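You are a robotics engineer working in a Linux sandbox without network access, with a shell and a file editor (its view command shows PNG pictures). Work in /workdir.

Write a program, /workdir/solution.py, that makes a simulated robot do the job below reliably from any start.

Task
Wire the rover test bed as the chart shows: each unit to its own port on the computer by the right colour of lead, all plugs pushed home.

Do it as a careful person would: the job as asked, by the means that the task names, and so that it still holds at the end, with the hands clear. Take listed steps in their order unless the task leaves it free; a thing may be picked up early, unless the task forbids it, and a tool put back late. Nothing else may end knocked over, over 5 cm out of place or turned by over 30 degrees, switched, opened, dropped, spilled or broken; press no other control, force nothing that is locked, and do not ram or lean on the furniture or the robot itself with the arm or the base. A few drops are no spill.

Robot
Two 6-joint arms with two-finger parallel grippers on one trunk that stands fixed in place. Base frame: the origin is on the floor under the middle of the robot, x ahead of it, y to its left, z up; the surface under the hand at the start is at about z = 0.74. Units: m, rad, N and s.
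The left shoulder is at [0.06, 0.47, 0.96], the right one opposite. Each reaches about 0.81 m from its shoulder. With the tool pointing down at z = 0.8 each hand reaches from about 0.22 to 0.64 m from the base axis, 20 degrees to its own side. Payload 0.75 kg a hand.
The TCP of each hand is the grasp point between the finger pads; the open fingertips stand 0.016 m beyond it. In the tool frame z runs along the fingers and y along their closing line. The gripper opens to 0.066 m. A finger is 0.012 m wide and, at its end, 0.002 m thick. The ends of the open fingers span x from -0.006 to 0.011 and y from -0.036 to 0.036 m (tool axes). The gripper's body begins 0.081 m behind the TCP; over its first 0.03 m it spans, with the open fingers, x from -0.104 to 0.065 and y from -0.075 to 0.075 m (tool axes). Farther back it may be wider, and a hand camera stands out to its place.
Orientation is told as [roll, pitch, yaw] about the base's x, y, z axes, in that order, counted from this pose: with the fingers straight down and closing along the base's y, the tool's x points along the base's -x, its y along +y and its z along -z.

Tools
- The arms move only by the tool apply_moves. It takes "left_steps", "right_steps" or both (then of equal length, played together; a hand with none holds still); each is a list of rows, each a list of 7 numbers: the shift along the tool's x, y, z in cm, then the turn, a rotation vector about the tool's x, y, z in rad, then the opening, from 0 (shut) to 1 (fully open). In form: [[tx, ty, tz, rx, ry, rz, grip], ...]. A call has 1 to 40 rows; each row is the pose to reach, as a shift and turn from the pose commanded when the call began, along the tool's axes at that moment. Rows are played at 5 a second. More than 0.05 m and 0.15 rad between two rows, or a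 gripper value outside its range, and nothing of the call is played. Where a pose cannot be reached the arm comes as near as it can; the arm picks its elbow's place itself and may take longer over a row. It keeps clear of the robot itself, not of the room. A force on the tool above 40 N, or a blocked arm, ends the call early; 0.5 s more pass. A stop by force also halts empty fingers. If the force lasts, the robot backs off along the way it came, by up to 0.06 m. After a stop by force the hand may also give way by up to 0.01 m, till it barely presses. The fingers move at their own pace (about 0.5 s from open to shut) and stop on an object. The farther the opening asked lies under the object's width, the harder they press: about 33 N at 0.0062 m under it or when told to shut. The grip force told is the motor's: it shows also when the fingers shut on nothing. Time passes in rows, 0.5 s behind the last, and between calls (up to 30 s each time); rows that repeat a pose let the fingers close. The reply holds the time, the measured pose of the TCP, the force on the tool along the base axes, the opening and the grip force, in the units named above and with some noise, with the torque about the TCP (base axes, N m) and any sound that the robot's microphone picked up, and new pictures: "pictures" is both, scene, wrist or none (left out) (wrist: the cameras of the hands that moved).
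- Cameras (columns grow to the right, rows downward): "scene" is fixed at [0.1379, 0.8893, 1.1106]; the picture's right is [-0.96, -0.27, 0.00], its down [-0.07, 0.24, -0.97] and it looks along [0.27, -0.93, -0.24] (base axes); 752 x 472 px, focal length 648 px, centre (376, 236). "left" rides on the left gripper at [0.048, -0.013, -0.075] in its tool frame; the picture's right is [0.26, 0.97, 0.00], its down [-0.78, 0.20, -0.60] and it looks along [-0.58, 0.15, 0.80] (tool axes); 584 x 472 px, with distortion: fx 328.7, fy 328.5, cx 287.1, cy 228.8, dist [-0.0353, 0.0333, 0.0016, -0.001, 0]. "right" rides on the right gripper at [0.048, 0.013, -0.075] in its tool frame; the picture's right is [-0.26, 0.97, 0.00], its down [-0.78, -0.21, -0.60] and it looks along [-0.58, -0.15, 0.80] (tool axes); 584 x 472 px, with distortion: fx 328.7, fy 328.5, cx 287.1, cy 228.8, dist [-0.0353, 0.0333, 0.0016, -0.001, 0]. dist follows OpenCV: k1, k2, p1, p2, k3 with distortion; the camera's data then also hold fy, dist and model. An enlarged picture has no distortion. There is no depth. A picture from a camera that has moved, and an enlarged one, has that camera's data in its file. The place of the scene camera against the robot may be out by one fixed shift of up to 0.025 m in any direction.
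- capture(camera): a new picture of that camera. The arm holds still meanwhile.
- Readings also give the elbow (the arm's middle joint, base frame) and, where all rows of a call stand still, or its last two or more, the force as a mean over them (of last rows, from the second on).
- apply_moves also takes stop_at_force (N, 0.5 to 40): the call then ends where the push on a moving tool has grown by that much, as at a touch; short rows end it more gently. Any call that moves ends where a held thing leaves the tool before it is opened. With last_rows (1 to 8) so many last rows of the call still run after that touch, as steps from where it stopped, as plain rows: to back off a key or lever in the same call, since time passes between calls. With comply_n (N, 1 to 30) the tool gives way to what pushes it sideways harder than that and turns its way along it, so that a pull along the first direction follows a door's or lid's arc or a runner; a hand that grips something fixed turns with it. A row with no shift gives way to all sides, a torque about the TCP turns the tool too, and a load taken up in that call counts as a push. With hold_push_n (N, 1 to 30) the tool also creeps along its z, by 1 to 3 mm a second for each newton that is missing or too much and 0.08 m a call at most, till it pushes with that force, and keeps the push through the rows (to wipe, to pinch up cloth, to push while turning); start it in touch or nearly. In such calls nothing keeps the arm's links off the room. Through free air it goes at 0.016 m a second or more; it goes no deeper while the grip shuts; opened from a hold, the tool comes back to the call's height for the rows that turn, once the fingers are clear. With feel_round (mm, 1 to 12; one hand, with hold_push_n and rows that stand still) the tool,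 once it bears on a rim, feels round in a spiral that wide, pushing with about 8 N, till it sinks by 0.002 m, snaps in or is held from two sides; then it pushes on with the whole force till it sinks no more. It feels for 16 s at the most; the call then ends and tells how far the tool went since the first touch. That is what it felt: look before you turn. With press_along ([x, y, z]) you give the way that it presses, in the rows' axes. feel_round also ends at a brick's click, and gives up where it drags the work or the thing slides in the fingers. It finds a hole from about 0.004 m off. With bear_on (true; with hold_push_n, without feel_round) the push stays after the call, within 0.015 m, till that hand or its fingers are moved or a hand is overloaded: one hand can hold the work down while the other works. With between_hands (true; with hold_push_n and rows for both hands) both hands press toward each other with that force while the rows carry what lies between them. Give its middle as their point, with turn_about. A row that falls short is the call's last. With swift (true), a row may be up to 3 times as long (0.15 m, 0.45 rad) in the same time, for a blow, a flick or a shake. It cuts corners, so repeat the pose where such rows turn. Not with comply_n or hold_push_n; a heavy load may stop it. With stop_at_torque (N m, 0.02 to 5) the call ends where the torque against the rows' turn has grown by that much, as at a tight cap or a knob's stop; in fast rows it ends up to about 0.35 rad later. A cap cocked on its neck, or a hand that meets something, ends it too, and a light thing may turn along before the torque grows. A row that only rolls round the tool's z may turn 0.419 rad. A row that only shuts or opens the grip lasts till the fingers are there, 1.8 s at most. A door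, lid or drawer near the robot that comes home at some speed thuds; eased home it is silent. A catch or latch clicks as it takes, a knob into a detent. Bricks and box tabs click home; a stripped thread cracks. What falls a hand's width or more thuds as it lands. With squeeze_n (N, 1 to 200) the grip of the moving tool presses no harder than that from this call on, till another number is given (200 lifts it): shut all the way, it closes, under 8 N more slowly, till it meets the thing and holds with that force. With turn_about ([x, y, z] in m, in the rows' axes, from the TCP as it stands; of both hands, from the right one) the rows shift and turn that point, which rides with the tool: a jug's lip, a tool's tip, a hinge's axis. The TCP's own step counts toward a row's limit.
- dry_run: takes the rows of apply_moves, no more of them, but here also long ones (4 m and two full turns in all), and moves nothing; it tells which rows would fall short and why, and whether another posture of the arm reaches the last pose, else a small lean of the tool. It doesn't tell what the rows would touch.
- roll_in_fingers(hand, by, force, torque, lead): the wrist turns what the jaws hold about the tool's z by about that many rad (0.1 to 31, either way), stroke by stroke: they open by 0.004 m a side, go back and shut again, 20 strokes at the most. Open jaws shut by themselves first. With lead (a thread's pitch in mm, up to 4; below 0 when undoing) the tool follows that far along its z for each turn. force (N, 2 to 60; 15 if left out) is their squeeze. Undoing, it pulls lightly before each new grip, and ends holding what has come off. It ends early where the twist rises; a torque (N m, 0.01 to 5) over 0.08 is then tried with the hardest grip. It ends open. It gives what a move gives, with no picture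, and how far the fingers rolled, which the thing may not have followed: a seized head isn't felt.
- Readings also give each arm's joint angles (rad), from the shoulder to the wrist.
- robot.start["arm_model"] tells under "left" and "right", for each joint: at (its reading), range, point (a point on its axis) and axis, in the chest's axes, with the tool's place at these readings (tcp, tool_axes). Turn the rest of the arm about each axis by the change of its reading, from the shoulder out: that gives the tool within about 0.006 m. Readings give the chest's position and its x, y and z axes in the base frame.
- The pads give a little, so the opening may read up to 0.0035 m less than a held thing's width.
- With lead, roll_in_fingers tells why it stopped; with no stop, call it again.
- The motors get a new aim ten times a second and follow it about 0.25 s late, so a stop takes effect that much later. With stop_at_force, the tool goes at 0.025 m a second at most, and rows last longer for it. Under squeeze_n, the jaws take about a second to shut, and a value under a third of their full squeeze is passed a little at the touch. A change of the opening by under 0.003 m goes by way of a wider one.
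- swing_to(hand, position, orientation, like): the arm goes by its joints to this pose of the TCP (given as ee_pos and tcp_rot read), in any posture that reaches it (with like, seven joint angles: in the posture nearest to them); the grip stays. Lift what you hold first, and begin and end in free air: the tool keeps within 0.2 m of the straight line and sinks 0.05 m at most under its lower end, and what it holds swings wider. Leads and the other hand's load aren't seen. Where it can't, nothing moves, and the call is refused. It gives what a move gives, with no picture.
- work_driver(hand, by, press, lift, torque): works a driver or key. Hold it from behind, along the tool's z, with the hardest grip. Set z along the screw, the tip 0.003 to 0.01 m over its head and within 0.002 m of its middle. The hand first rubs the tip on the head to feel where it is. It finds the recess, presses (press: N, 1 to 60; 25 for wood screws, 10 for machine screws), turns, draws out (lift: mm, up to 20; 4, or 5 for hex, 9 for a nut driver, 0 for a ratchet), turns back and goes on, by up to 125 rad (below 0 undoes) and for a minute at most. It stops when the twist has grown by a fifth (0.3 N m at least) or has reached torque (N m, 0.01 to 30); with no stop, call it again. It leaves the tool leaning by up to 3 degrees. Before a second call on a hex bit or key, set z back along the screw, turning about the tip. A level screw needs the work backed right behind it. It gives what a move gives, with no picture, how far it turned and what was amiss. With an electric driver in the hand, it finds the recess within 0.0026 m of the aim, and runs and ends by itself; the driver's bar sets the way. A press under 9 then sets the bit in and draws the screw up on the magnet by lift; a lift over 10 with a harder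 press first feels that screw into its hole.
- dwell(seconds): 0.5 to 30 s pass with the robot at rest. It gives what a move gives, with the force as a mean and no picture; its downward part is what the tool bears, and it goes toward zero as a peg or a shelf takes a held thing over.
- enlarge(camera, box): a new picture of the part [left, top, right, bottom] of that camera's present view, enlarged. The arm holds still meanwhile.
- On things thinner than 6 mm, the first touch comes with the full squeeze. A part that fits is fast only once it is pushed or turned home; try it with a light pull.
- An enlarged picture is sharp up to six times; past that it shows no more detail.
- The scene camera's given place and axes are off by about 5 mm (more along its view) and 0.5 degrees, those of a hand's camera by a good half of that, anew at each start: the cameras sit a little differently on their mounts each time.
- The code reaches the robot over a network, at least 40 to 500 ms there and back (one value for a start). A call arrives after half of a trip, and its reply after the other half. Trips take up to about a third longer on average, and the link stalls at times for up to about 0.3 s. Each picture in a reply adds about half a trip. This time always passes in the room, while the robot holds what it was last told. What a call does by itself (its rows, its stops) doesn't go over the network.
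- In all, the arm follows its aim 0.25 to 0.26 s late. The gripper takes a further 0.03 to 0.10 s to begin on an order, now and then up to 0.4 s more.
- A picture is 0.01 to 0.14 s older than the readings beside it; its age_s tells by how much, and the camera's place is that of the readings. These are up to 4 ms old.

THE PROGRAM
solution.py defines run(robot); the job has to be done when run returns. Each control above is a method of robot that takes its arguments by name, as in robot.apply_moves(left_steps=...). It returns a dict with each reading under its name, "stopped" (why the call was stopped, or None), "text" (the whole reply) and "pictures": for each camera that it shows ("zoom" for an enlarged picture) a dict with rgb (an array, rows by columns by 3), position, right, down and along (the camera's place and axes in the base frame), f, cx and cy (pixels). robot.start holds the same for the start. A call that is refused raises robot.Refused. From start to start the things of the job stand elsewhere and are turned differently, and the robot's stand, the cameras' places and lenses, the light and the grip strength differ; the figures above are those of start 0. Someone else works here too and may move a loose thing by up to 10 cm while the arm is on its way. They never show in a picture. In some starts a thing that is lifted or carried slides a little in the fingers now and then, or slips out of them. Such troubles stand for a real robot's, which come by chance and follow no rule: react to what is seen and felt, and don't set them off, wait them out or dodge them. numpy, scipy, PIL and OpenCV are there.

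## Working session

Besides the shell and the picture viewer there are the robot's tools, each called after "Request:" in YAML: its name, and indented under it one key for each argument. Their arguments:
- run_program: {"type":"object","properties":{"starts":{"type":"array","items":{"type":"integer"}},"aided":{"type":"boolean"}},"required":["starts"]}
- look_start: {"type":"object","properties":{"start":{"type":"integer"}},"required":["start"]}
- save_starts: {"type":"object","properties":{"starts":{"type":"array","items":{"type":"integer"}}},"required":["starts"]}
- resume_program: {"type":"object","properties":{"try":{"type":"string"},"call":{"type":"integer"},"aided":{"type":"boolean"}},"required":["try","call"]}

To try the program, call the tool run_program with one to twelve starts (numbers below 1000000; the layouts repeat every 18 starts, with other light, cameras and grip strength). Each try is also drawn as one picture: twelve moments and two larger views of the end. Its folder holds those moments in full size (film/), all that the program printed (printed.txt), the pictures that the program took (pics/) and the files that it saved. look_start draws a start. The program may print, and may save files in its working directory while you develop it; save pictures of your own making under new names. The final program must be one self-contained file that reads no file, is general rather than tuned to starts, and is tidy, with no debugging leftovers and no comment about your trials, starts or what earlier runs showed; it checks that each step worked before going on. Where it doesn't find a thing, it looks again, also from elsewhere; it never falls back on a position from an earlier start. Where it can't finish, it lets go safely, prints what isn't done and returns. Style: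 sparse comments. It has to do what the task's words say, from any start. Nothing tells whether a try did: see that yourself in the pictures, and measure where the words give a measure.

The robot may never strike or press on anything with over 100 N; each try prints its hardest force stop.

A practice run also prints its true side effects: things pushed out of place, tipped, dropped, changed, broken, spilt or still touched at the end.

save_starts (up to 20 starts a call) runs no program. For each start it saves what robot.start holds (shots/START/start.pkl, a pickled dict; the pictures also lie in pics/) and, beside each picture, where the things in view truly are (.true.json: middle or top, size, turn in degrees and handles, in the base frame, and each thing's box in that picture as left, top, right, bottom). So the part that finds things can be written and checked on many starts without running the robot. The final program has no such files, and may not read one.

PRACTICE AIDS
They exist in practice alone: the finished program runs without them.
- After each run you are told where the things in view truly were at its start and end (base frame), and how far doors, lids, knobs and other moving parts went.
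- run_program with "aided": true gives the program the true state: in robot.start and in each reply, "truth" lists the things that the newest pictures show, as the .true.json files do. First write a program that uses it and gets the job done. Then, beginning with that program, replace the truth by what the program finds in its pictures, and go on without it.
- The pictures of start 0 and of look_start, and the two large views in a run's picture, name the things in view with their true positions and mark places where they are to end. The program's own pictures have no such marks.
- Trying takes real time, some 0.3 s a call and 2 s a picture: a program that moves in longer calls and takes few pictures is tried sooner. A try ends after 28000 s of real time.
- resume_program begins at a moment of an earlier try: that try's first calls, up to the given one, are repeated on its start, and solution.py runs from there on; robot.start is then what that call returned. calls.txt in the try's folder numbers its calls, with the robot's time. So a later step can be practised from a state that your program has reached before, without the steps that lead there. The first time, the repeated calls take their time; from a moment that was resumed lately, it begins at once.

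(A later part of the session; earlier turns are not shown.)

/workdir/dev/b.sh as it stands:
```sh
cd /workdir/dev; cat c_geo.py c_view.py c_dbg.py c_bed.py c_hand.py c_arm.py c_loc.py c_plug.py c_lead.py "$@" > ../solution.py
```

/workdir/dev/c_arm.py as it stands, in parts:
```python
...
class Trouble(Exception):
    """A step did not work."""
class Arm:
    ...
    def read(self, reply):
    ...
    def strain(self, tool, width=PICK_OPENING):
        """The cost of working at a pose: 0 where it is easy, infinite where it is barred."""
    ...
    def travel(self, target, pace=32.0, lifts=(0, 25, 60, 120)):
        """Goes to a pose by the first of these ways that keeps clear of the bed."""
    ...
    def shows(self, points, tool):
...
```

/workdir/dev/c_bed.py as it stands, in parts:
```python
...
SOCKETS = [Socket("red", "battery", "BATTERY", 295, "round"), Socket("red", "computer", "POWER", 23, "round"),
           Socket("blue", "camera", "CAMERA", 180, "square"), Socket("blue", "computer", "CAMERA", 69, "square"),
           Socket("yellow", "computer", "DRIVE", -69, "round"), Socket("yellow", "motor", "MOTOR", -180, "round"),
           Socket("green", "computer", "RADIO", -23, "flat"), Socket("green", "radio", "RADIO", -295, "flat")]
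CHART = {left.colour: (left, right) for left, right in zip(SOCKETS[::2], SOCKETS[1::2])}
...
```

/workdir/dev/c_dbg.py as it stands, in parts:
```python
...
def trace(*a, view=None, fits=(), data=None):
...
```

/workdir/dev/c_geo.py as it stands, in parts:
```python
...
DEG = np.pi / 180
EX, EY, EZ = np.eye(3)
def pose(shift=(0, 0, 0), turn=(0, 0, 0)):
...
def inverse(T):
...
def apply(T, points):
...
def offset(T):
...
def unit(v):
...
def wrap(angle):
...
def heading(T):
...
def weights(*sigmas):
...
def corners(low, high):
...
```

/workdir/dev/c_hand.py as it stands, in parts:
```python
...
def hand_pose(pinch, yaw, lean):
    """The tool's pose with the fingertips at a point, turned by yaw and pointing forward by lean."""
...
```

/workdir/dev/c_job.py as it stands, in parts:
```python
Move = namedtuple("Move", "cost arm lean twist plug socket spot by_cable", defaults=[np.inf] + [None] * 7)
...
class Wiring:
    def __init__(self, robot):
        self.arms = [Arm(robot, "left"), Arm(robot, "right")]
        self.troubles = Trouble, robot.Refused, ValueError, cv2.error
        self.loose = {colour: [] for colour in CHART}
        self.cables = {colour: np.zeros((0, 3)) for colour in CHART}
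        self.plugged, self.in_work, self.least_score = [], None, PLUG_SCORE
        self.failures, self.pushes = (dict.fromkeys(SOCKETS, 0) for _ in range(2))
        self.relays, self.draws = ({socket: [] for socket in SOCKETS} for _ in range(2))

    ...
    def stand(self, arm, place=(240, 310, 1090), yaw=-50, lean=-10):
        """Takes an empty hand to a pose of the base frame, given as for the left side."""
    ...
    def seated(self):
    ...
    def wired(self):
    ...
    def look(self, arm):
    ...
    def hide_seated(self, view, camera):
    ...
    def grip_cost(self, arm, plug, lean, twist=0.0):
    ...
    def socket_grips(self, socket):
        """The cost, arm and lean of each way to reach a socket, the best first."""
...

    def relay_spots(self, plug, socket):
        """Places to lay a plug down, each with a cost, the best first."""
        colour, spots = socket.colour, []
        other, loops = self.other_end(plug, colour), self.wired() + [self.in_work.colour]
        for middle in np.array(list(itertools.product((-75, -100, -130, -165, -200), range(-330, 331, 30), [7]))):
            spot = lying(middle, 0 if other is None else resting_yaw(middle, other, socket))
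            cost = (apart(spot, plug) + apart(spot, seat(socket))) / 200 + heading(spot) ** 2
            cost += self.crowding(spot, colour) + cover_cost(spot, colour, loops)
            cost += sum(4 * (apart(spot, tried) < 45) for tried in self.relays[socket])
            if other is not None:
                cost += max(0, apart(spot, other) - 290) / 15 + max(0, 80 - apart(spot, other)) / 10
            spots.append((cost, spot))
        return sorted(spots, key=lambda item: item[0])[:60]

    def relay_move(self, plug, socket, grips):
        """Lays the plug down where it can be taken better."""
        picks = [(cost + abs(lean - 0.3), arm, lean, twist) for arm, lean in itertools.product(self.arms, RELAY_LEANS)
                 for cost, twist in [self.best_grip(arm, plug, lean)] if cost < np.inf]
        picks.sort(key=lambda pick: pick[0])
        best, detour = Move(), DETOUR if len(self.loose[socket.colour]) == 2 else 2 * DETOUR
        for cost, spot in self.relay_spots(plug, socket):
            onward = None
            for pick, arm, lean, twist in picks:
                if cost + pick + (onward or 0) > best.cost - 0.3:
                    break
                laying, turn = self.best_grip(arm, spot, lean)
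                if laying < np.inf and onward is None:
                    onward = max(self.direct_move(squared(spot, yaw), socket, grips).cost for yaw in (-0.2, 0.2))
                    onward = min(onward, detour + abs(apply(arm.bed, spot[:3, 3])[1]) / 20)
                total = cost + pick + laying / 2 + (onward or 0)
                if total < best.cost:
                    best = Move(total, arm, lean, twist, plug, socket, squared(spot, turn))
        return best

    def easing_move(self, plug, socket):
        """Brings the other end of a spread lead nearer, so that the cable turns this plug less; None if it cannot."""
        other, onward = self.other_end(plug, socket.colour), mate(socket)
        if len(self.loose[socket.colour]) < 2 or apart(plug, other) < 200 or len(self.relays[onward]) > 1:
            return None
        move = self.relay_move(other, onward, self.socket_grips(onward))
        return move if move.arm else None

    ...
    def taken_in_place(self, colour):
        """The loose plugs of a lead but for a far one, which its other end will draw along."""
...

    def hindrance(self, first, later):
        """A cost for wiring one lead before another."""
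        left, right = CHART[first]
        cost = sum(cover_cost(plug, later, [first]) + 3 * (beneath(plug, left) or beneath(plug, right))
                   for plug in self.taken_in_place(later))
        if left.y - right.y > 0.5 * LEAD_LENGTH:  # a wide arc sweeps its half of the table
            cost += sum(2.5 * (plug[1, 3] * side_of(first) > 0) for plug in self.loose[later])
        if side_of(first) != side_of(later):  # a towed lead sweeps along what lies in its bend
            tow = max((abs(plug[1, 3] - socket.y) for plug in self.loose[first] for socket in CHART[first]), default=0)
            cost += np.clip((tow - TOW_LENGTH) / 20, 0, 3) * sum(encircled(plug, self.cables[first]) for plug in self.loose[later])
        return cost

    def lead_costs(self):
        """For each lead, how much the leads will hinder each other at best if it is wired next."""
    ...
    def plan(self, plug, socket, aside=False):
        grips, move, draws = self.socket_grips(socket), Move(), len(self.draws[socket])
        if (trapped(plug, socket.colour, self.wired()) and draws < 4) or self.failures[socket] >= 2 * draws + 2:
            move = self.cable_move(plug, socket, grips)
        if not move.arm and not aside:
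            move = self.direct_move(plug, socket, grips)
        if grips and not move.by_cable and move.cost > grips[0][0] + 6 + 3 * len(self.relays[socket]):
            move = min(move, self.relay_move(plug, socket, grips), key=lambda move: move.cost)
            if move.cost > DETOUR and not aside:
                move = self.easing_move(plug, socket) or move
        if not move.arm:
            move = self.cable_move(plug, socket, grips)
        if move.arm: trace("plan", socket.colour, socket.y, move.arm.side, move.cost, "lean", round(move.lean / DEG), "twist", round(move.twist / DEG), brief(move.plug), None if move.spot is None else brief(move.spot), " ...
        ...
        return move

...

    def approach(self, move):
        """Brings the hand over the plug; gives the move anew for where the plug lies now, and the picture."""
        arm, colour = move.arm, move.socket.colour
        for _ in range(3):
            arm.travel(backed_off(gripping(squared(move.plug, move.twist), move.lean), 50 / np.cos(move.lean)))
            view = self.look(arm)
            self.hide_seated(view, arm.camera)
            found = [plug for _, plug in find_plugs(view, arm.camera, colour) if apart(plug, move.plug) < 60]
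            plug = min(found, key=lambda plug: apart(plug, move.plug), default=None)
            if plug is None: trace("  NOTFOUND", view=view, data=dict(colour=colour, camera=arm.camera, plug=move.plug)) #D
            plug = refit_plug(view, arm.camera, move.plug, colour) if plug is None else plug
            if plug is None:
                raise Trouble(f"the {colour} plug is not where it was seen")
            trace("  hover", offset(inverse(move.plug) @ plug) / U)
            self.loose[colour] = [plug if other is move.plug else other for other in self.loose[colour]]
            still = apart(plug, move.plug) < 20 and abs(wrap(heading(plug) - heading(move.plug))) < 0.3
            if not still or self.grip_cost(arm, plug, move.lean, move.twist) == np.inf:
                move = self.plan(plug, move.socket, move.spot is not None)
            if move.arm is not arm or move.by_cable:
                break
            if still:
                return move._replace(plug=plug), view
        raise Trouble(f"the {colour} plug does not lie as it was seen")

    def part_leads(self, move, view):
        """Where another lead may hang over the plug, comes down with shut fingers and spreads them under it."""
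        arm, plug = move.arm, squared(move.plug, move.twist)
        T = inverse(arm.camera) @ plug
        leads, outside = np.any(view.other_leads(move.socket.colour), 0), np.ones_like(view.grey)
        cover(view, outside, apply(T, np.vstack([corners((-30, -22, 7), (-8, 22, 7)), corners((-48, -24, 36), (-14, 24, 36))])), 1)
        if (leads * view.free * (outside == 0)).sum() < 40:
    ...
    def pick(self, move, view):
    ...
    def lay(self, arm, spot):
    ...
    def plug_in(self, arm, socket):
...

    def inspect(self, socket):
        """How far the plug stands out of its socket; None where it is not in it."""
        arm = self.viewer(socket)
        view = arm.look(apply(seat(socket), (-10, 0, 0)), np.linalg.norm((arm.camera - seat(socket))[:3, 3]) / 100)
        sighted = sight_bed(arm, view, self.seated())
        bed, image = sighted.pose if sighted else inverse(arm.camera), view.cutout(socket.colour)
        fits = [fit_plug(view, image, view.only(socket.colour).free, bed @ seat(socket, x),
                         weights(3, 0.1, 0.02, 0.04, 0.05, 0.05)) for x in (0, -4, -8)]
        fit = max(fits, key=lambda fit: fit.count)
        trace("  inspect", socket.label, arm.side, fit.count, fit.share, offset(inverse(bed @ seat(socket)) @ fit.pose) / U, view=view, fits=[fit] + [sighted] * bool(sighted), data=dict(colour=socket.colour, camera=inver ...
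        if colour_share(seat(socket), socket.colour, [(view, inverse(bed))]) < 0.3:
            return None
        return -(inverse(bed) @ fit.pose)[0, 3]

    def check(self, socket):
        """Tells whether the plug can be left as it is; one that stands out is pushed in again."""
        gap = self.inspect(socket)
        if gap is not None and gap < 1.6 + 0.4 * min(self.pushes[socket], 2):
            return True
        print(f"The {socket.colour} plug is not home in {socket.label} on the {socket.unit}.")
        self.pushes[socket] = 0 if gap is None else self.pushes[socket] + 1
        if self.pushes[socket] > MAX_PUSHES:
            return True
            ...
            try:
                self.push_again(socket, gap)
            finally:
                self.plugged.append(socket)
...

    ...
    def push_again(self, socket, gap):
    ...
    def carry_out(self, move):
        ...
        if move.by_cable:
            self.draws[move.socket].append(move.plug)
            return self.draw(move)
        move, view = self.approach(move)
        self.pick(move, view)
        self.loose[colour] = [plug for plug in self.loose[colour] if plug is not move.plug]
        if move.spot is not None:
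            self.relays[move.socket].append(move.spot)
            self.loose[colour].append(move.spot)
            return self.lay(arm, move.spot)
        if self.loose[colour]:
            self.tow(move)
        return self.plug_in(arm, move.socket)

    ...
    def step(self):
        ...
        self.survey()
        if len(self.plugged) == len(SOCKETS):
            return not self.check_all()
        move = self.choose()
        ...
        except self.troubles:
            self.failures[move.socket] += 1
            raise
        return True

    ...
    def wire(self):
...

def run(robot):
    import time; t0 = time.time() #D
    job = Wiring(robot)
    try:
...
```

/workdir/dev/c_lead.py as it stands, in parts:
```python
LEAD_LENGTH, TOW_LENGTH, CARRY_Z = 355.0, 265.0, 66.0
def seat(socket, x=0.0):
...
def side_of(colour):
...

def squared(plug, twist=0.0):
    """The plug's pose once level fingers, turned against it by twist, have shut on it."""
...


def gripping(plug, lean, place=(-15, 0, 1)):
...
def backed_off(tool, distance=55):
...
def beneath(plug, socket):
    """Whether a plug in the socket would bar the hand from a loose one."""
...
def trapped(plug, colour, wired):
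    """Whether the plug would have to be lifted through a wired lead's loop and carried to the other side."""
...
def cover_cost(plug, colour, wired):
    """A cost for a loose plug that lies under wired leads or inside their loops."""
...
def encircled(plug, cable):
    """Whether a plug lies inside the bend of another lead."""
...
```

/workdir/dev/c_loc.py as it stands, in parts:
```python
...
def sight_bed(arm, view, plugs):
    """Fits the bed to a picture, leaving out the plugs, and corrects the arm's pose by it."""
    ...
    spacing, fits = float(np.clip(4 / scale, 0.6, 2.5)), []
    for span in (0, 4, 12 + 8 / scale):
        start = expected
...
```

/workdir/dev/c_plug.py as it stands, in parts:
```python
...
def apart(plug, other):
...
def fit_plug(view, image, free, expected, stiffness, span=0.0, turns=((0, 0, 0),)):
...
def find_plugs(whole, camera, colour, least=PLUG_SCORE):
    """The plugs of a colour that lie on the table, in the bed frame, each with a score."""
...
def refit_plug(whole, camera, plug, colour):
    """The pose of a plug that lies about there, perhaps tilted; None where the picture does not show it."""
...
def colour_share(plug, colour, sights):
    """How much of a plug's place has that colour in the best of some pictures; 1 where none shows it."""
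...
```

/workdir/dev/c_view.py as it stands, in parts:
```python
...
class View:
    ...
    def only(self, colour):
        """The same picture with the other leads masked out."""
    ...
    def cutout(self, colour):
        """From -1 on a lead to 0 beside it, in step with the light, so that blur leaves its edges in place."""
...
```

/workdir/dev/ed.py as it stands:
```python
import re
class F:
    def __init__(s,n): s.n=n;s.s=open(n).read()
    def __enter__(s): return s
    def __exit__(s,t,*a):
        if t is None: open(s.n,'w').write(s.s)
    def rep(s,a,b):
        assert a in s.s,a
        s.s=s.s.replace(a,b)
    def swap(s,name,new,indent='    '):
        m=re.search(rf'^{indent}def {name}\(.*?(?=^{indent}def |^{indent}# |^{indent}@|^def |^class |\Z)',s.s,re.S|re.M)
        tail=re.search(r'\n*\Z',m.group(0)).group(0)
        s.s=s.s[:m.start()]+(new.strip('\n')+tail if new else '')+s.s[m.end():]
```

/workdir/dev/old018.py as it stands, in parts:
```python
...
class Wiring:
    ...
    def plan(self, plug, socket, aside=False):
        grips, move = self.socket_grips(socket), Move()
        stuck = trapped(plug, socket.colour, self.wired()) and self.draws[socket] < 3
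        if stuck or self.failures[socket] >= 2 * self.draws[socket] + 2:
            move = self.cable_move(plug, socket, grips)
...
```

View /workdir/view/m.png

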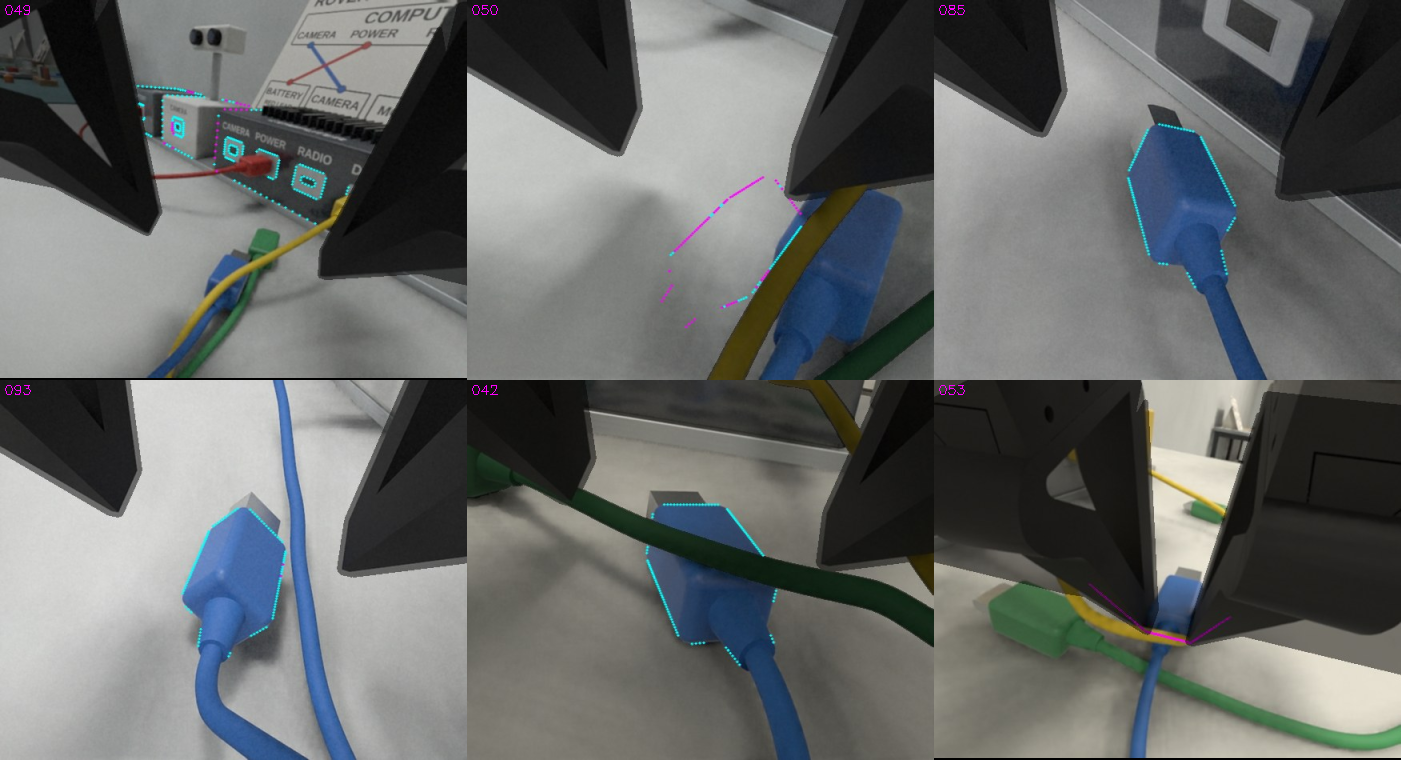

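```bash
cd /workdir/dev; cat > /tmp/e.py <<'E'
from ed import F
with F('c_lead.py') as f:
    f.rep('''def squared(''','''def is_wide(colour):
    left, right = CHART[colour]
    return left.y - right.y > 0.5 * LEAD_LENGTH


def squared(''')
with F('c_loc.py') as f:
    f.rep("for span in (0, 4, 12 + 8 / scale):","for span in (0, 4, 8, 12 + 8 / scale):")
with F('c_job.py') as f:
    f.swap('hindrance','''
    def hindrance(self, first, later):
        """A cost for wiring one lead before another."""
        cost = sum(cover_cost(plug, later, [first]) + 3 * any(beneath(plug, socket) for socket in CHART[first])
                   for plug in self.taken_in_place(later))
        if is_wide(first):  # a wide arc sweeps its half of the table
            cost += sum(2.5 * (plug[1, 3] * side_of(first) > 0) for plug in self.loose[later])
        elif not is_wide(later):  # a towed lead sweeps along what lies in its bend
            tow = max((abs(plug[1, 3] - socket.y) for plug in self.loose[first] for socket in CHART[first]), default=0)
            swept = sum(encircled(plug, self.cables[first]) for plug in self.loose[later])
            cost += swept * np.clip((tow - TOW_LENGTH) / 20, 0, 3)
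        return cost
''')
    f.rep("def relay_spots(self, plug, socket):","def relay_spots(self, plug, socket, spread):")
    f.rep("apart(spot, other) - 290)","apart(spot, other) - spread)")
    f.rep("def relay_move(self, plug, socket, grips):\n        \"\"\"Lays the plug down where it can be taken better.","def relay_move(self, plug, socket, grips, spread=290):\n        \"\"\"Lays the plug down where it can be taken better, within about spread of the lead's other end.")
    f.rep("in self.relay_spots(plug, socket):","in self.relay_spots(plug, socket, spread):")
    f.rep("self.relay_move(other, onward, self.socket_grips(onward))","self.relay_move(other, onward, self.socket_grips(onward), 160)")
    f.rep("self.failures, self.pushes = (dict.fromkeys(SOCKETS, 0) for _ in range(2))","self.failures, self.failures_in_place, self.pushes = (dict.fromkeys(SOCKETS, 0) for _ in range(3))")
    f.rep('''        grips, move, draws = self.socket_grips(socket), Move(), len(self.draws[socket])
        if (trapped(plug, socket.colour, self.wired()) and draws < 4) or self.failures[socket] >= 2 * draws + 2:''','''        grips, move = self.socket_grips(socket), Move()
        stuck = trapped(plug, socket.colour, self.wired()) and len(self.draws[socket]) < 4
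        if stuck or self.failures_in_place[socket] >= 2:''')
    f.rep("            self.draws[move.socket].append(move.plug)\n","            self.draws[move.socket].append(move.plug)\n            self.failures_in_place[move.socket] = 0\n")
    f.rep("            self.failures[move.socket] += 1\n","            self.failures[move.socket] += 1\n            self.failures_in_place[move.socket] += 1\n")
    f.rep('''        self.pick(move, view)
''','''        self.pick(move, view)
        self.failures_in_place[move.socket] = 0
''')
    f.swap('approach','''
    def approach(self, move):
        """Brings a hand over the plug; gives the move anew for where the plug lies now, and the picture."""
        colour = move.socket.colour
        for _ in range(3):
            arm = move.arm
            arm.travel(backed_off(gripping(squared(move.plug, move.twist), move.lean), 50 / np.cos(move.lean)))
            view = self.look(arm)
            self.hide_seated(view, arm.camera)
            found = [plug for _, plug in find_plugs(view, arm.camera, colour) if apart(plug, move.plug) < 60]
            plug = min(found, key=lambda plug: apart(plug, move.plug), default=None)
            if plug is None: trace("  NOTFOUND", view=view, data=dict(colour=colour, camera=arm.camera, plug=move.plug)) #D
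            plug = refit_plug(view, arm.camera, move.plug, colour) if plug is None else plug
            if plug is None:
                raise Trouble(f"the {colour} plug is not where it was seen")
            trace("  hover", offset(inverse(move.plug) @ plug) / U)
            self.loose[colour] = [plug if other is move.plug else other for other in self.loose[colour]]
            still = apart(plug, move.plug) < 20 and abs(wrap(heading(plug) - heading(move.plug))) < 0.3
            if not still or self.grip_cost(arm, plug, move.lean, move.twist) == np.inf:
                move = self.plan(plug, move.socket, move.spot is not None)
            else:
                move = move._replace(plug=plug)
            if move.plug is not plug:
                break
            if move.arm is not arm:
                self.stand(arm)
            elif still:
                return move, view
        raise Trouble(f"the {colour} plug does not lie as it was seen")
''')
    f.rep('''        arm, colour = move.arm, move.socket.colour
        if move.by_cable:''','''        colour = move.socket.colour
        if move.by_cable:''')
    f.rep("return self.lay(arm, move.spot)","return self.lay(move.arm, move.spot)")
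    f.rep("return self.plug_in(arm, move.socket)","return self.plug_in(move.arm, move.socket)")
    f.swap('viewer','''
    def viewer(self, socket, most_slant):
        """An arm whose camera shows the socket well, moved there if need be."""
        around = apply(seat(socket), corners((-40, -16, -12), (0, 16, 12)))

        def slant(arm, tool):
            return abs(unit((tool @ arm.mount - seat(socket))[:3, 3])[1]) if arm.shows(around, tool) else np.inf

        arm = min(self.arms, key=lambda arm: slant(arm, arm.tool))
        if slant(arm, arm.tool) > most_slant:
            if most_slant == 0.7: return None #D
            arm, other = sorted(self.arms, key=lambda arm: -arm.sign * (arm.bed @ seat(socket))[1, 3])
            self.stand(other)
            tools = [seat(socket) @ pose(turn=-arm.sign * yaw * DEG * EZ) @ hand_pose((-x, 0, 200), 0, 0)
                     for yaw in (15, 30, 0, 45) for x in (130, 90)]
            arm.travel(min(tools, key=lambda tool: arm.strain(tool) + slant(arm, tool)))
            self.look(arm)
        return arm
''')
    f.swap('inspect','''
    def inspect(self, socket):
        """How far the plug stands out of its socket: None where it is not in it, infinite where that is not seen."""
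        for slant in (0.65, 0):
            arm = self.viewer(socket, slant)
            zoom = np.linalg.norm((arm.camera - seat(socket))[:3, 3]) / 100
            view = arm.look(apply(seat(socket), (-10, 0, 0)), zoom)
            bed = sight_bed(arm, view, self.seated())
            if bed is None:
                continue
            if colour_share(seat(socket), socket.colour, [(view, inverse(bed.pose))]) < 0.3:
                trace("  EMPTY", socket.colour, socket.y)
                return None
            image, free = view.cutout(socket.colour), view.only(socket.colour).free
            fit = max((fit_plug(view, image, free, bed.pose @ seat(socket, x), weights(3, 0.1, 0.02, 0.04, 0.05, 0.05))
                       for x in (0, -4, -8)), key=lambda fit: fit.count)
            trace("  inspect", socket.label, arm.side, fit.count, fit.share, offset(inverse(bed.pose @ seat(socket)) @ fit.pose) / U, socket.y, view=view, fits=[fit, bed], data=dict(colour=socket.colour, camera=inverse(bed.pose), plug=seat(socket)))
            if fit.share > 0.6 and fit.count > 20:
                return -(inverse(bed.pose) @ fit.pose)[0, 3]
        return np.inf
''')
    f.rep("gap < 1.6 + 0.4 * min(self.pushes[socket], 2)","gap < 1.2 + 0.3 * self.pushes[socket]")
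    f.rep("self.push_again(socket, gap)\n","self.push_again(socket, min(gap, 6))\n")
    f.rep('''        if len(self.plugged) == len(SOCKETS):
''','''        if 0 < len(self.plugged) < 8 and self.viewer(self.plugged[-1], 0.7): self.inspect(self.plugged[-1]) #D
        if len(self.plugged) == len(SOCKETS):
''')
E
PYTHONPATH=. python3 /tmp/e.py; sh b.sh c_job.py; cd ..; python3 dev/t8.py 3 7 15
cat > dev/strip.py <<'E'
import re,ast,sys
parts=[open(f'/workdir/dev/{n}.py').read() for n in 'c_geo c_view c_bed c_hand c_arm c_loc c_plug c_lead c_job'.split()]
L=[l for l in ''.join(parts).split('\n') if not l.rstrip().endswith('#D') and not re.match(r'\s*trace\(',l)]
s='\n'.join(L).rstrip()+'\n'
s=s[:s.index('def run(robot):')]+'def run(robot):\n    Wiring(robot).wire()\n'
ast.parse(s);assert 'trace' not in s and 'pickle' not in s
open(sys.argv[1],'w').write(s);print(len(L),'lines; long:',[i+1 for i,l in enumerate(s.split('\n')) if len(l)>120])
E
python3 dev/strip.py /tmp/final.py
```

```text
3 [539. 136.] 3s L:b-42>180 L:b-120>69 L:g-99>-23 R:g-237>-295 L:y41[cov1]~(-64,-128,-35)$11 R:y-128t30[cov1]>-180tow-280 L:y19>-69 L:r238>23 L:r306>295
7 [539.  77.] 3s L:y78~(-64,-98,-37)$6 R:y-98t20>-180 L:y122>-69 L:b-6>180tow255 L:b-42>69 L:g-102[cov3]>-23 R:g-238>-295 L:r272>23 L:r322>295
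15 [537. 127.] 4s L:y82~(-64,-99,-39)$12 L:y211~(-61,61,4)A R:y-91t20>-180 L:y68>-69 L:b-47[cov1]>180tow255 L:b-39>69 L:g-101[cov3]>-23 R:g-244>-295 L:r264>23 L:r321>295
1688 lines; long: [775, 787, 812, 816, 861, 874, 1333, 1373, 1396]
```

Request:
run_program:
  starts: [51,43,20,23,28,30,32,35,57,62,47,36]

```text
start 51: the program ran to its end; ended at 796 s after 500 calls; force stops 0; side effects: none; picture: runs/020_start51/film.png
truly, at the start (base frame, m): blue lead middle [0.291, 0.05, 0.744]; blue plug middle [0.407, 0.085, 0.747], turned -106.0 degrees; blue plug middle [0.372, -0.04, 0.747], turned -105.0 degrees; red lead middle [0.404, 0.452, 0.743]; red plug middle [0.502, 0.521, 0.747], turned -88.0 degrees; red plug middle [0.506, 0.391, 0.747], turned -88.0 degrees; green lead middle [0.261, -0.057, 0.743]; green plug middle [0.349, 0.024, 0.747], turned -81.0 degrees; green plug middle [0.371, -0.105, 0.747], turned -81.0 degrees; yellow lead middle [0.348, 0.322, 0.743]; yellow plug middle [0.467, 0.331, 0.747], turned -119.0 degrees; yellow plug middle [0.404, 0.217, 0.747], turned -119.0 degrees
truly, at the end (base frame, m): blue lead middle [0.435, 0.22, 0.756]; blue plug middle [0.522, 0.309, 0.78], turned -88.0 degrees; blue plug middle [0.522, 0.198, 0.78], turned -89.0 degrees; red lead middle [0.448, 0.289, 0.766]; red plug middle [0.521, 0.425, 0.78], turned -90.0 degrees; red plug middle [0.521, 0.153, 0.78], turned -91.0 degrees; green lead middle [0.446, -0.03, 0.769]; green plug middle [0.52, 0.106, 0.78], turned -87.0 degrees; green plug middle [0.52, -0.165, 0.78], turned -91.0 degrees; yellow lead middle [0.427, 0.005, 0.757]; yellow plug middle [0.521, 0.061, 0.78], turned -90.0 degrees; yellow plug middle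 [0.52, -0.05, 0.78], turned -90.0 degrees
A step did not work: the yellow plug does not lie as it was seen.
A step did not work: the yellow plug does not lie as it was seen.
The green plug is not home in RADIO on the computer.
The blue plug is not home in CAMERA on the computer.
The blue plug is not home in CAMERA on the camera.
The red plug is not home in BATTERY on the battery.
The green plug is not home in RADIO on the radio.
All eight plugs are home.
8 plugged 1115 s real 123 cpu

start 43: the program ran to its end; ended at 700 s after 511 calls; force stops 0; side effects: none; picture: runs/020_start43/film.png
truly, at the start (base frame, m): blue lead middle [0.3, -0.064, 0.744]; blue plug middle [0.338, 0.06, 0.747], turned -48.0 degrees; blue plug middle [0.424, -0.069, 0.747], turned -57.0 degrees; red lead middle [0.364, 0.335, 0.743]; red plug middle [0.408, 0.446, 0.747], turned -54.0 degrees; red plug middle [0.483, 0.34, 0.747], turned -54.0 degrees; green lead middle [0.286, -0.067, 0.743]; green plug middle [0.399, -0.023, 0.747], turned -96.0 degrees; green plug middle [0.372, -0.147, 0.747], turned -101.0 degrees; yellow lead middle [0.346, 0.266, 0.744]; yellow plug middle [0.464, 0.279, 0.747], turned -117.0 degrees; yellow plug middle [0.408, 0.162, 0.747], turned -117.0 degrees
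truly, at the end (base frame, m): blue lead middle [0.421, 0.203, 0.76]; blue plug middle [0.522, 0.26, 0.78], turned -91.0 degrees; blue plug middle [0.522, 0.149, 0.78], turned -90.0 degrees; red lead middle [0.448, 0.239, 0.77]; red plug middle [0.521, 0.375, 0.78], turned -90.0 degrees; red plug middle [0.521, 0.103, 0.78], turned -91.0 degrees; green lead middle [0.446, -0.077, 0.773]; green plug middle [0.52, 0.057, 0.78], turned -89.0 degrees; green plug middle [0.52, -0.214, 0.78], turned -92.0 degrees; yellow lead middle [0.424, -0.038, 0.762]; yellow plug middle [0.521, 0.012, 0.78], turned -91.0 degrees; yellow plug middle [0.521, -0.1, 0.78], turned -90.0 degrees
A step did not work: the arm was stopped on its way.
A step did not work: the arm was stopped on its way.
A step did not work: the arm was stopped on its way.
The yellow plug is not home in DRIVE on the computer.
The green plug is not home in RADIO on the radio.
The red plug is not home in BATTERY on the battery.
The yellow plug is not home in MOTOR on the motor.
The green plug is not home in RADIO on the radio.
All eight plugs are home.
8 plugged 1019 s real 104 cpu

start 20: the program ran to its end; ended at 556 s after 312 calls; force stops 0; side effects: none; picture: runs/020_start20/film.png
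truly, at the start (base frame, m): blue lead middle [0.281, -0.103, 0.743]; blue plug middle [0.398, -0.073, 0.747], turned -108.0 degrees; blue plug middle [0.358, -0.197, 0.747], turned -108.0 degrees; red lead middle [0.341, 0.311, 0.743]; red plug middle [0.457, 0.343, 0.747], turned -108.0 degrees; red plug middle [0.417, 0.219, 0.747], turned -108.0 degrees; green lead middle [0.344, -0.332, 0.743]; green plug middle [0.462, -0.314, 0.747], turned -115.0 degrees; green plug middle [0.408, -0.433, 0.747], turned -115.0 degrees; yellow lead middle [0.275, 0.071, 0.743]; yellow plug middle [0.353, 0.162, 0.747], turned -73.0 degrees; yellow plug middle [0.39, 0.038, 0.747], turned -73.0 degrees
truly, at the end (base frame, m): blue lead middle [0.372, 0.104, 0.761]; blue plug middle [0.472, 0.16, 0.78], turned -90.0 degrees; blue plug middle [0.472, 0.049, 0.781], turned -91.0 degrees; red lead middle [0.398, 0.139, 0.767]; red plug middle [0.47, 0.275, 0.781], turned -90.0 degrees; red plug middle [0.471, 0.003, 0.78], turned -91.0 degrees; green lead middle [0.397, -0.178, 0.771]; green plug middle [0.47, -0.043, 0.78], turned -89.0 degrees; green plug middle [0.471, -0.315, 0.78], turned -90.0 degrees; yellow lead middle [0.372, -0.145, 0.76]; yellow plug middle [0.471, -0.089, 0.78], turned -90.0 degrees; yellow plug middle [0.471, -0.2, 0.78], turned -90.0 degrees
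All eight plugs are home.
8 plugged 778 s real 61 cpu

start 23: the program ran to its end; ended at 526 s after 329 calls; force stops 0; side effects: none; picture: runs/020_start23/film.png
truly, at the start (base frame, m): blue lead middle [0.329, -0.165, 0.744]; blue plug middle [0.402, -0.068, 0.747], turned -70.0 degrees; blue plug middle [0.447, -0.19, 0.747], turned -69.0 degrees; red lead middle [0.28, 0.111, 0.743]; red plug middle [0.357, 0.202, 0.747], turned -73.0 degrees; red plug middle [0.395, 0.078, 0.747], turned -73.0 degrees; green lead middle [0.375, -0.314, 0.743]; green plug middle [0.469, -0.24, 0.747], turned -85.0 degrees; green plug middle [0.481, -0.37, 0.747], turned -85.0 degrees; yellow lead middle [0.361, -0.063, 0.743]; yellow plug middle [0.448, 0.019, 0.747], turned -80.0 degrees; yellow plug middle [0.471, -0.109, 0.747], turned -80.0 degrees
truly, at the end (base frame, m): blue lead middle [0.422, 0.107, 0.761]; blue plug middle [0.522, 0.16, 0.78], turned -90.0 degrees; blue plug middle [0.522, 0.05, 0.78], turned -90.0 degrees; red lead middle [0.448, 0.14, 0.766]; red plug middle [0.521, 0.275, 0.78], turned -89.0 degrees; red plug middle [0.521, 0.003, 0.78], turned -91.0 degrees; green lead middle [0.446, -0.177, 0.77]; green plug middle [0.52, -0.043, 0.78], turned -89.0 degrees; green plug middle [0.52, -0.314, 0.78], turned -93.0 degrees; yellow lead middle [0.422, -0.141, 0.76]; yellow plug middle [0.521, -0.089, 0.78], turned -90.0 degrees; yellow plug middle [0.521, -0.2, 0.78], turned -90.0 degrees
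All eight plugs are home.
8 plugged 759 s real 63 cpu

start 28: the program ran to its end; ended at 440 s after 329 calls; force stops 0; side effects: none; picture: runs/020_start28/film.png
truly, at the start (base frame, m): blue lead middle [0.382, -0.108, 0.743]; blue plug middle [0.425, 0.005, 0.747], turned -53.0 degrees; blue plug middle [0.503, -0.099, 0.747], turned -53.0 degrees; red lead middle [0.335, 0.378, 0.743]; red plug middle [0.455, 0.381, 0.747], turned -122.0 degrees; red plug middle [0.386, 0.27, 0.747], turned -122.0 degrees; green lead middle [0.265, -0.264, 0.743]; green plug middle [0.353, -0.182, 0.747], turned -80.0 degrees; green plug middle [0.375, -0.311, 0.747], turned -80.0 degrees; yellow lead middle [0.302, 0.074, 0.743]; yellow plug middle [0.359, 0.179, 0.747], turned -62.0 degrees; yellow plug middle [0.421, 0.065, 0.747], turned -62.0 degrees
truly, at the end (base frame, m): blue lead middle [0.422, 0.154, 0.761]; blue plug middle [0.522, 0.21, 0.78], turned -90.0 degrees; blue plug middle [0.522, 0.099, 0.78], turned -90.0 degrees; red lead middle [0.447, 0.189, 0.771]; red plug middle [0.521, 0.325, 0.78], turned -90.0 degrees; red plug middle [0.521, 0.053, 0.78], turned -90.0 degrees; green lead middle [0.445, -0.13, 0.77]; green plug middle [0.52, 0.006, 0.78], turned -86.0 degrees; green plug middle [0.52, -0.264, 0.78], turned -93.0 degrees; yellow lead middle [0.422, -0.095, 0.76]; yellow plug middle [0.52, -0.039, 0.78], turned -90.0 degrees; yellow plug middle [0.521, -0.15, 0.78], turned -90.0 degrees
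The green plug is not home in RADIO on the computer.
The green plug is not home in RADIO on the radio.
All eight plugs are home.
8 plugged 662 s real 55 cpu

start 30: the program ran to its end; ended at 667 s after 438 calls; force stops 0; side effects: none; picture: runs/020_start30/film.png
truly, at the start (base frame, m): blue lead middle [0.286, 0.058, 0.743]; blue plug middle [0.407, 0.052, 0.747], turned -125.0 degrees; blue plug middle [0.332, -0.054, 0.747], turned -125.0 degrees; red lead middle [0.349, 0.38, 0.743]; red plug middle [0.461, 0.422, 0.747], turned -102.0 degrees; red plug middle [0.434, 0.295, 0.747], turned -102.0 degrees; green lead middle [0.343, -0.132, 0.743]; green plug middle [0.459, -0.087, 0.747], turned -105.0 degrees; green plug middle [0.424, -0.213, 0.747], turned -105.0 degrees; yellow lead middle [0.259, 0.174, 0.744]; yellow plug middle [0.35, 0.253, 0.747], turned -80.0 degrees; yellow plug middle [0.368, 0.123, 0.747], turned -84.0 degrees
truly, at the end (base frame, m): blue lead middle [0.372, 0.205, 0.76]; blue plug middle [0.472, 0.26, 0.78], turned -90.0 degrees; blue plug middle [0.472, 0.149, 0.78], turned -90.0 degrees; red lead middle [0.396, 0.238, 0.77]; red plug middle [0.47, 0.375, 0.78], turned -89.0 degrees; red plug middle [0.471, 0.103, 0.78], turned -90.0 degrees; green lead middle [0.398, -0.08, 0.765]; green plug middle [0.47, 0.057, 0.78], turned -89.0 degrees; green plug middle [0.471, -0.215, 0.78], turned -91.0 degrees; yellow lead middle [0.372, -0.042, 0.76]; yellow plug middle [0.471, 0.011, 0.78], turned -91.0 degrees; yellow plug middle [0.471, -0.1, 0.78], turned -91.0 degrees
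A step did not work: the arm was stopped on its way.
The red plug is not home in POWER on the computer.
The yellow plug is not home in MOTOR on the motor.
The green plug is not home in RADIO on the radio.
The red plug is not home in BATTERY on the battery.
A step did not work: the arm was stopped on its way.
All eight plugs are home.
8 plugged 920 s real 90 cpu

start 32: the program ran to its end; ended at 607 s after 428 calls; force stops 0; side effects: none; picture: runs/020_start32/film.png
truly, at the start (base frame, m): blue lead middle [0.379, -0.065, 0.744]; blue plug middle [0.463, 0.003, 0.747], turned -76.0 degrees; blue plug middle [0.495, -0.123, 0.747], turned -76.0 degrees; red lead middle [0.311, 0.185, 0.743]; red plug middle [0.357, 0.295, 0.747], turned -55.0 degrees; red plug middle [0.43, 0.188, 0.747], turned -55.0 degrees; green lead middle [0.327, -0.361, 0.743]; green plug middle [0.409, -0.275, 0.747], turned -77.0 degrees; green plug middle [0.439, -0.401, 0.747], turned -77.0 degrees; yellow lead middle [0.296, -0.088, 0.743]; yellow plug middle [0.387, -0.011, 0.747], turned -83.0 degrees; yellow plug middle [0.403, -0.14, 0.747], turned -83.0 degrees
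truly, at the end (base frame, m): blue lead middle [0.423, 0.069, 0.759]; blue plug middle [0.522, 0.11, 0.78], turned -91.0 degrees; blue plug middle [0.522, -0.001, 0.78], turned -90.0 degrees; red lead middle [0.447, 0.089, 0.77]; red plug middle [0.521, 0.225, 0.78], turned -90.0 degrees; red plug middle [0.521, -0.047, 0.78], turned -90.0 degrees; green lead middle [0.447, -0.23, 0.769]; green plug middle [0.52, -0.094, 0.78], turned -88.0 degrees; green plug middle [0.52, -0.365, 0.78], turned -90.0 degrees; yellow lead middle [0.425, -0.182, 0.758]; yellow plug middle [0.52, -0.138, 0.78], turned -92.0 degrees; yellow plug middle [0.521, -0.25, 0.78], turned -91.0 degrees
A step did not work: a pose is out of reach.
The yellow plug is not home in DRIVE on the computer.
The blue plug is not home in CAMERA on the camera.
All eight plugs are home.
8 plugged 875 s real 88 cpu

start 35: the program ran to its end; ended at 1543 s after 1097 calls; force stops 0; side effects: none; picture: runs/020_start35/film.png
truly, at the start (base frame, m): blue lead middle [0.32, -0.132, 0.743]; blue plug middle [0.412, -0.054, 0.747], turned -82.0 degrees; blue plug middle [0.431, -0.183, 0.747], turned -82.0 degrees; red lead middle [0.388, 0.199, 0.743]; red plug middle [0.506, 0.211, 0.747], turned -117.0 degrees; red plug middle [0.448, 0.095, 0.747], turned -118.0 degrees; green lead middle [0.381, -0.29, 0.743]; green plug middle [0.5, -0.3, 0.747], turned -128.0 degrees; green plug middle [0.421, -0.402, 0.747], turned -128.0 degrees; yellow lead middle [0.319, 0.096, 0.744]; yellow plug middle [0.413, 0.171, 0.747], turned -84.0 degrees; yellow plug middle [0.425, 0.041, 0.747], turned -85.0 degrees; wiring chart middle [0.76, 0.063, 0.873], turned -90.0 degrees
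truly, at the end (base frame, m): blue lead middle [0.424, 0.103, 0.757]; blue plug middle [0.522, 0.16, 0.78], turned -90.0 degrees; blue plug middle [0.522, 0.049, 0.78], turned -90.0 degrees; red lead middle [0.447, 0.139, 0.769]; red plug middle [0.521, 0.275, 0.78], turned -90.0 degrees; red plug middle [0.521, 0.003, 0.78], turned -91.0 degrees; green lead middle [0.448, -0.18, 0.77]; green plug middle [0.52, -0.043, 0.781], turned -90.0 degrees; green plug middle [0.52, -0.314, 0.78], turned -91.0 degrees; yellow lead middle [0.422, -0.144, 0.758]; yellow plug middle [0.521, -0.089, 0.779], turned -90.0 degrees; yellow plug middle [0.52, -0.2, 0.78], turned -90.0 degrees
A step did not work: the green plug did not go into RADIO.
A step did not work: the green plug has slid in the fingers.
A step did not work: the green plug did not go into RADIO.
A step did not work: the green plug did not go into RADIO.
A step did not work: the green plug did not go into RADIO.
A step did not work: the green plug has slid in the fingers.
A step did not work: the green plug did not go into RADIO.
The blue plug is not home in CAMERA on the camera.
The red plug is not home in BATTERY on the battery.
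The yellow plug is not home in DRIVE on the computer.
All eight plugs are home.
8 plugged 2145 s real 121 cpu

start 57: the program ran to its end; ended at 605 s after 399 calls; force stops 0; side effects: none; picture: runs/020_start57/film.png
truly, at the start (base frame, m): blue lead middle [0.357, 0.023, 0.743]; blue plug middle [0.455, 0.093, 0.747], turned -87.0 degrees; blue plug middle [0.462, -0.037, 0.747], turned -87.0 degrees; red lead middle [0.266, 0.374, 0.743]; red plug middle [0.344, 0.47, 0.747], turned -64.0 degrees; red plug middle [0.368, 0.365, 0.747], turned -57.0 degrees; green lead middle [0.25, -0.004, 0.742]; green plug middle [0.361, 0.04, 0.747], turned -102.0 degrees; green plug middle [0.335, -0.087, 0.747], turned -101.0 degrees; yellow lead middle [0.348, 0.252, 0.743]; yellow plug middle [0.461, 0.302, 0.747], turned -92.0 degrees; yellow plug middle [0.434, 0.179, 0.747], turned -96.0 degrees
truly, at the end (base frame, m): blue lead middle [0.425, 0.238, 0.759]; blue plug middle [0.522, 0.31, 0.78], turned -89.0 degrees; blue plug middle [0.522, 0.198, 0.78], turned -88.0 degrees; red lead middle [0.447, 0.288, 0.769]; red plug middle [0.521, 0.425, 0.78], turned -89.0 degrees; red plug middle [0.521, 0.153, 0.78], turned -90.0 degrees; green lead middle [0.449, -0.028, 0.765]; green plug middle [0.52, 0.107, 0.78], turned -90.0 degrees; green plug middle [0.52, -0.165, 0.78], turned -91.0 degrees; yellow lead middle [0.422, 0.005, 0.76]; yellow plug middle [0.52, 0.061, 0.78], turned -90.0 degrees; yellow plug middle [0.521, -0.05, 0.78], turned -90.0 degrees
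A step did not work: another lead lies between the fingers.
A step did not work: another lead lies between the fingers.
The red plug is not home in BATTERY on the battery.
All eight plugs are home.
8 plugged 890 s real 86 cpu

start 62: the program ran to its end; ended at 471 s after 373 calls; force stops 0; side effects: none; picture: runs/020_start62/film.png
truly, at the start (base frame, m): blue lead middle [0.372, -0.136, 0.743]; blue plug middle [0.448, -0.064, 0.747], turned -71.0 degrees; blue plug middle [0.491, -0.187, 0.747], turned -71.0 degrees; red lead middle [0.261, 0.133, 0.743]; red plug middle [0.338, 0.224, 0.747], turned -73.0 degrees; red plug middle [0.376, 0.099, 0.747], turned -74.0 degrees; green lead middle [0.317, -0.15, 0.744]; green plug middle [0.438, -0.126, 0.747], turned -114.0 degrees; green plug middle [0.384, -0.245, 0.747], turned -114.0 degrees; yellow lead middle [0.265, 0.003, 0.743]; yellow plug middle [0.379, 0.042, 0.747], turned -104.0 degrees; yellow plug middle [0.347, -0.084, 0.747], turned -104.0 degrees
truly, at the end (base frame, m): blue lead middle [0.427, 0.126, 0.761]; blue plug middle [0.522, 0.16, 0.78], turned -90.0 degrees; blue plug middle [0.522, 0.049, 0.781], turned -90.0 degrees; red lead middle [0.448, 0.139, 0.765]; red plug middle [0.521, 0.275, 0.78], turned -90.0 degrees; red plug middle [0.52, 0.003, 0.78], turned -90.0 degrees; green lead middle [0.467, -0.257, 0.769]; green plug middle [0.519, -0.22, 0.748], turned -151.0 degrees; green plug middle [0.52, -0.315, 0.781], turned -91.0 degrees; yellow lead middle [0.422, -0.145, 0.761]; yellow plug middle [0.521, -0.089, 0.78], turned -89.0 degrees; yellow plug middle [0.52, -0.2, 0.78], turned -90.0 degrees
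Not done: the green plug is not home in RADIO on the computer.
7 plugged 818 s real 86 cpu

start 47: the program ran to its end; ended at 573 s after 320 calls; force stops 0; side effects: none; picture: runs/020_start47/film.png
truly, at the start (base frame, m): blue lead middle [0.397, -0.046, 0.743]; blue plug middle [0.493, 0.016, 0.747], turned -84.0 degrees; blue plug middle [0.506, -0.114, 0.747], turned -84.0 degrees; red lead middle [0.338, 0.387, 0.743]; red plug middle [0.411, 0.482, 0.747], turned -71.0 degrees; red plug middle [0.454, 0.359, 0.747], turned -71.0 degrees; green lead middle [0.348, -0.222, 0.743]; green plug middle [0.412, -0.122, 0.747], turned -65.0 degrees; green plug middle [0.466, -0.24, 0.747], turned -65.0 degrees; yellow lead middle [0.39, 0.167, 0.743]; yellow plug middle [0.504, 0.206, 0.747], turned -104.0 degrees; yellow plug middle [0.472, 0.079, 0.747], turned -104.0 degrees
truly, at the end (base frame, m): blue lead middle [0.423, 0.268, 0.76]; blue plug middle [0.522, 0.31, 0.78], turned -90.0 degrees; blue plug middle [0.522, 0.199, 0.78], turned -90.0 degrees; red lead middle [0.447, 0.289, 0.77]; red plug middle [0.52, 0.425, 0.78], turned -90.0 degrees; red plug middle [0.521, 0.153, 0.78], turned -91.0 degrees; green lead middle [0.447, -0.028, 0.771]; green plug middle [0.52, 0.107, 0.78], turned -89.0 degrees; green plug middle [0.52, -0.164, 0.781], turned -91.0 degrees; yellow lead middle [0.422, 0.007, 0.76]; yellow plug middle [0.521, 0.061, 0.78], turned -90.0 degrees; yellow plug middle [0.521, -0.05, 0.78], turned -90.0 degrees
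All eight plugs are home.
8 plugged 797 s real 65 cpu

start 36: the program ran to its end; ended at 781 s after 584 calls; force stops 0; side effects: none; picture: runs/020_start36/film.png
truly, at the start (base frame, m): blue lead middle [0.254, -0.024, 0.746]; blue plug middle [0.343, 0.059, 0.747], turned -80.0 degrees; blue plug middle [0.367, -0.069, 0.747], turned -79.0 degrees; red lead middle [0.314, 0.267, 0.743]; red plug middle [0.426, 0.31, 0.747], turned -102.0 degrees; red plug middle [0.399, 0.183, 0.747], turned -102.0 degrees; green lead middle [0.324, -0.081, 0.743]; green plug middle [0.431, -0.028, 0.747], turned -97.0 degrees; green plug middle [0.416, -0.157, 0.747], turned -97.0 degrees; yellow lead middle [0.261, 0.072, 0.743]; yellow plug middle [0.358, 0.142, 0.747], turned -87.0 degrees; yellow plug middle [0.364, 0.012, 0.747], turned -87.0 degrees
truly, at the end (base frame, m): blue lead middle [0.372, 0.192, 0.762]; blue plug middle [0.472, 0.26, 0.78], turned -90.0 degrees; blue plug middle [0.472, 0.149, 0.78], turned -90.0 degrees; red lead middle [0.398, 0.24, 0.765]; red plug middle [0.471, 0.375, 0.78], turned -90.0 degrees; red plug middle [0.471, 0.103, 0.78], turned -91.0 degrees; green lead middle [0.4, -0.068, 0.76]; green plug middle [0.47, 0.057, 0.78], turned -89.0 degrees; green plug middle [0.47, -0.212, 0.78], turned -97.0 degrees; yellow lead middle [0.38, -0.026, 0.774]; yellow plug middle [0.47, 0.011, 0.779], turned -90.0 degrees; yellow plug middle [0.471, -0.1, 0.78], turned -91.0 degrees
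A step did not work: the blue cable is not where it was seen.
A step did not work: the blue cable is not where it was seen.
A step did not work: the blue cable is not where it was seen.
A step did not work: the blue cable is not where it was seen.
A step did not work: the blue plug does not lie as it was seen.
The red plug is not home in POWER on the computer.
The blue plug is not home in CAMERA on the computer.
The blue plug is not home in CAMERA on the camera.
The green plug is not home in RADIO on the radio.
The green plug is not home in RADIO on the radio.
The green plug is not home in RADIO on the radio.
The green plug is not home in RADIO on the radio.
All eight plugs are home.
8 plugged 1243 s real 139 cpu
```

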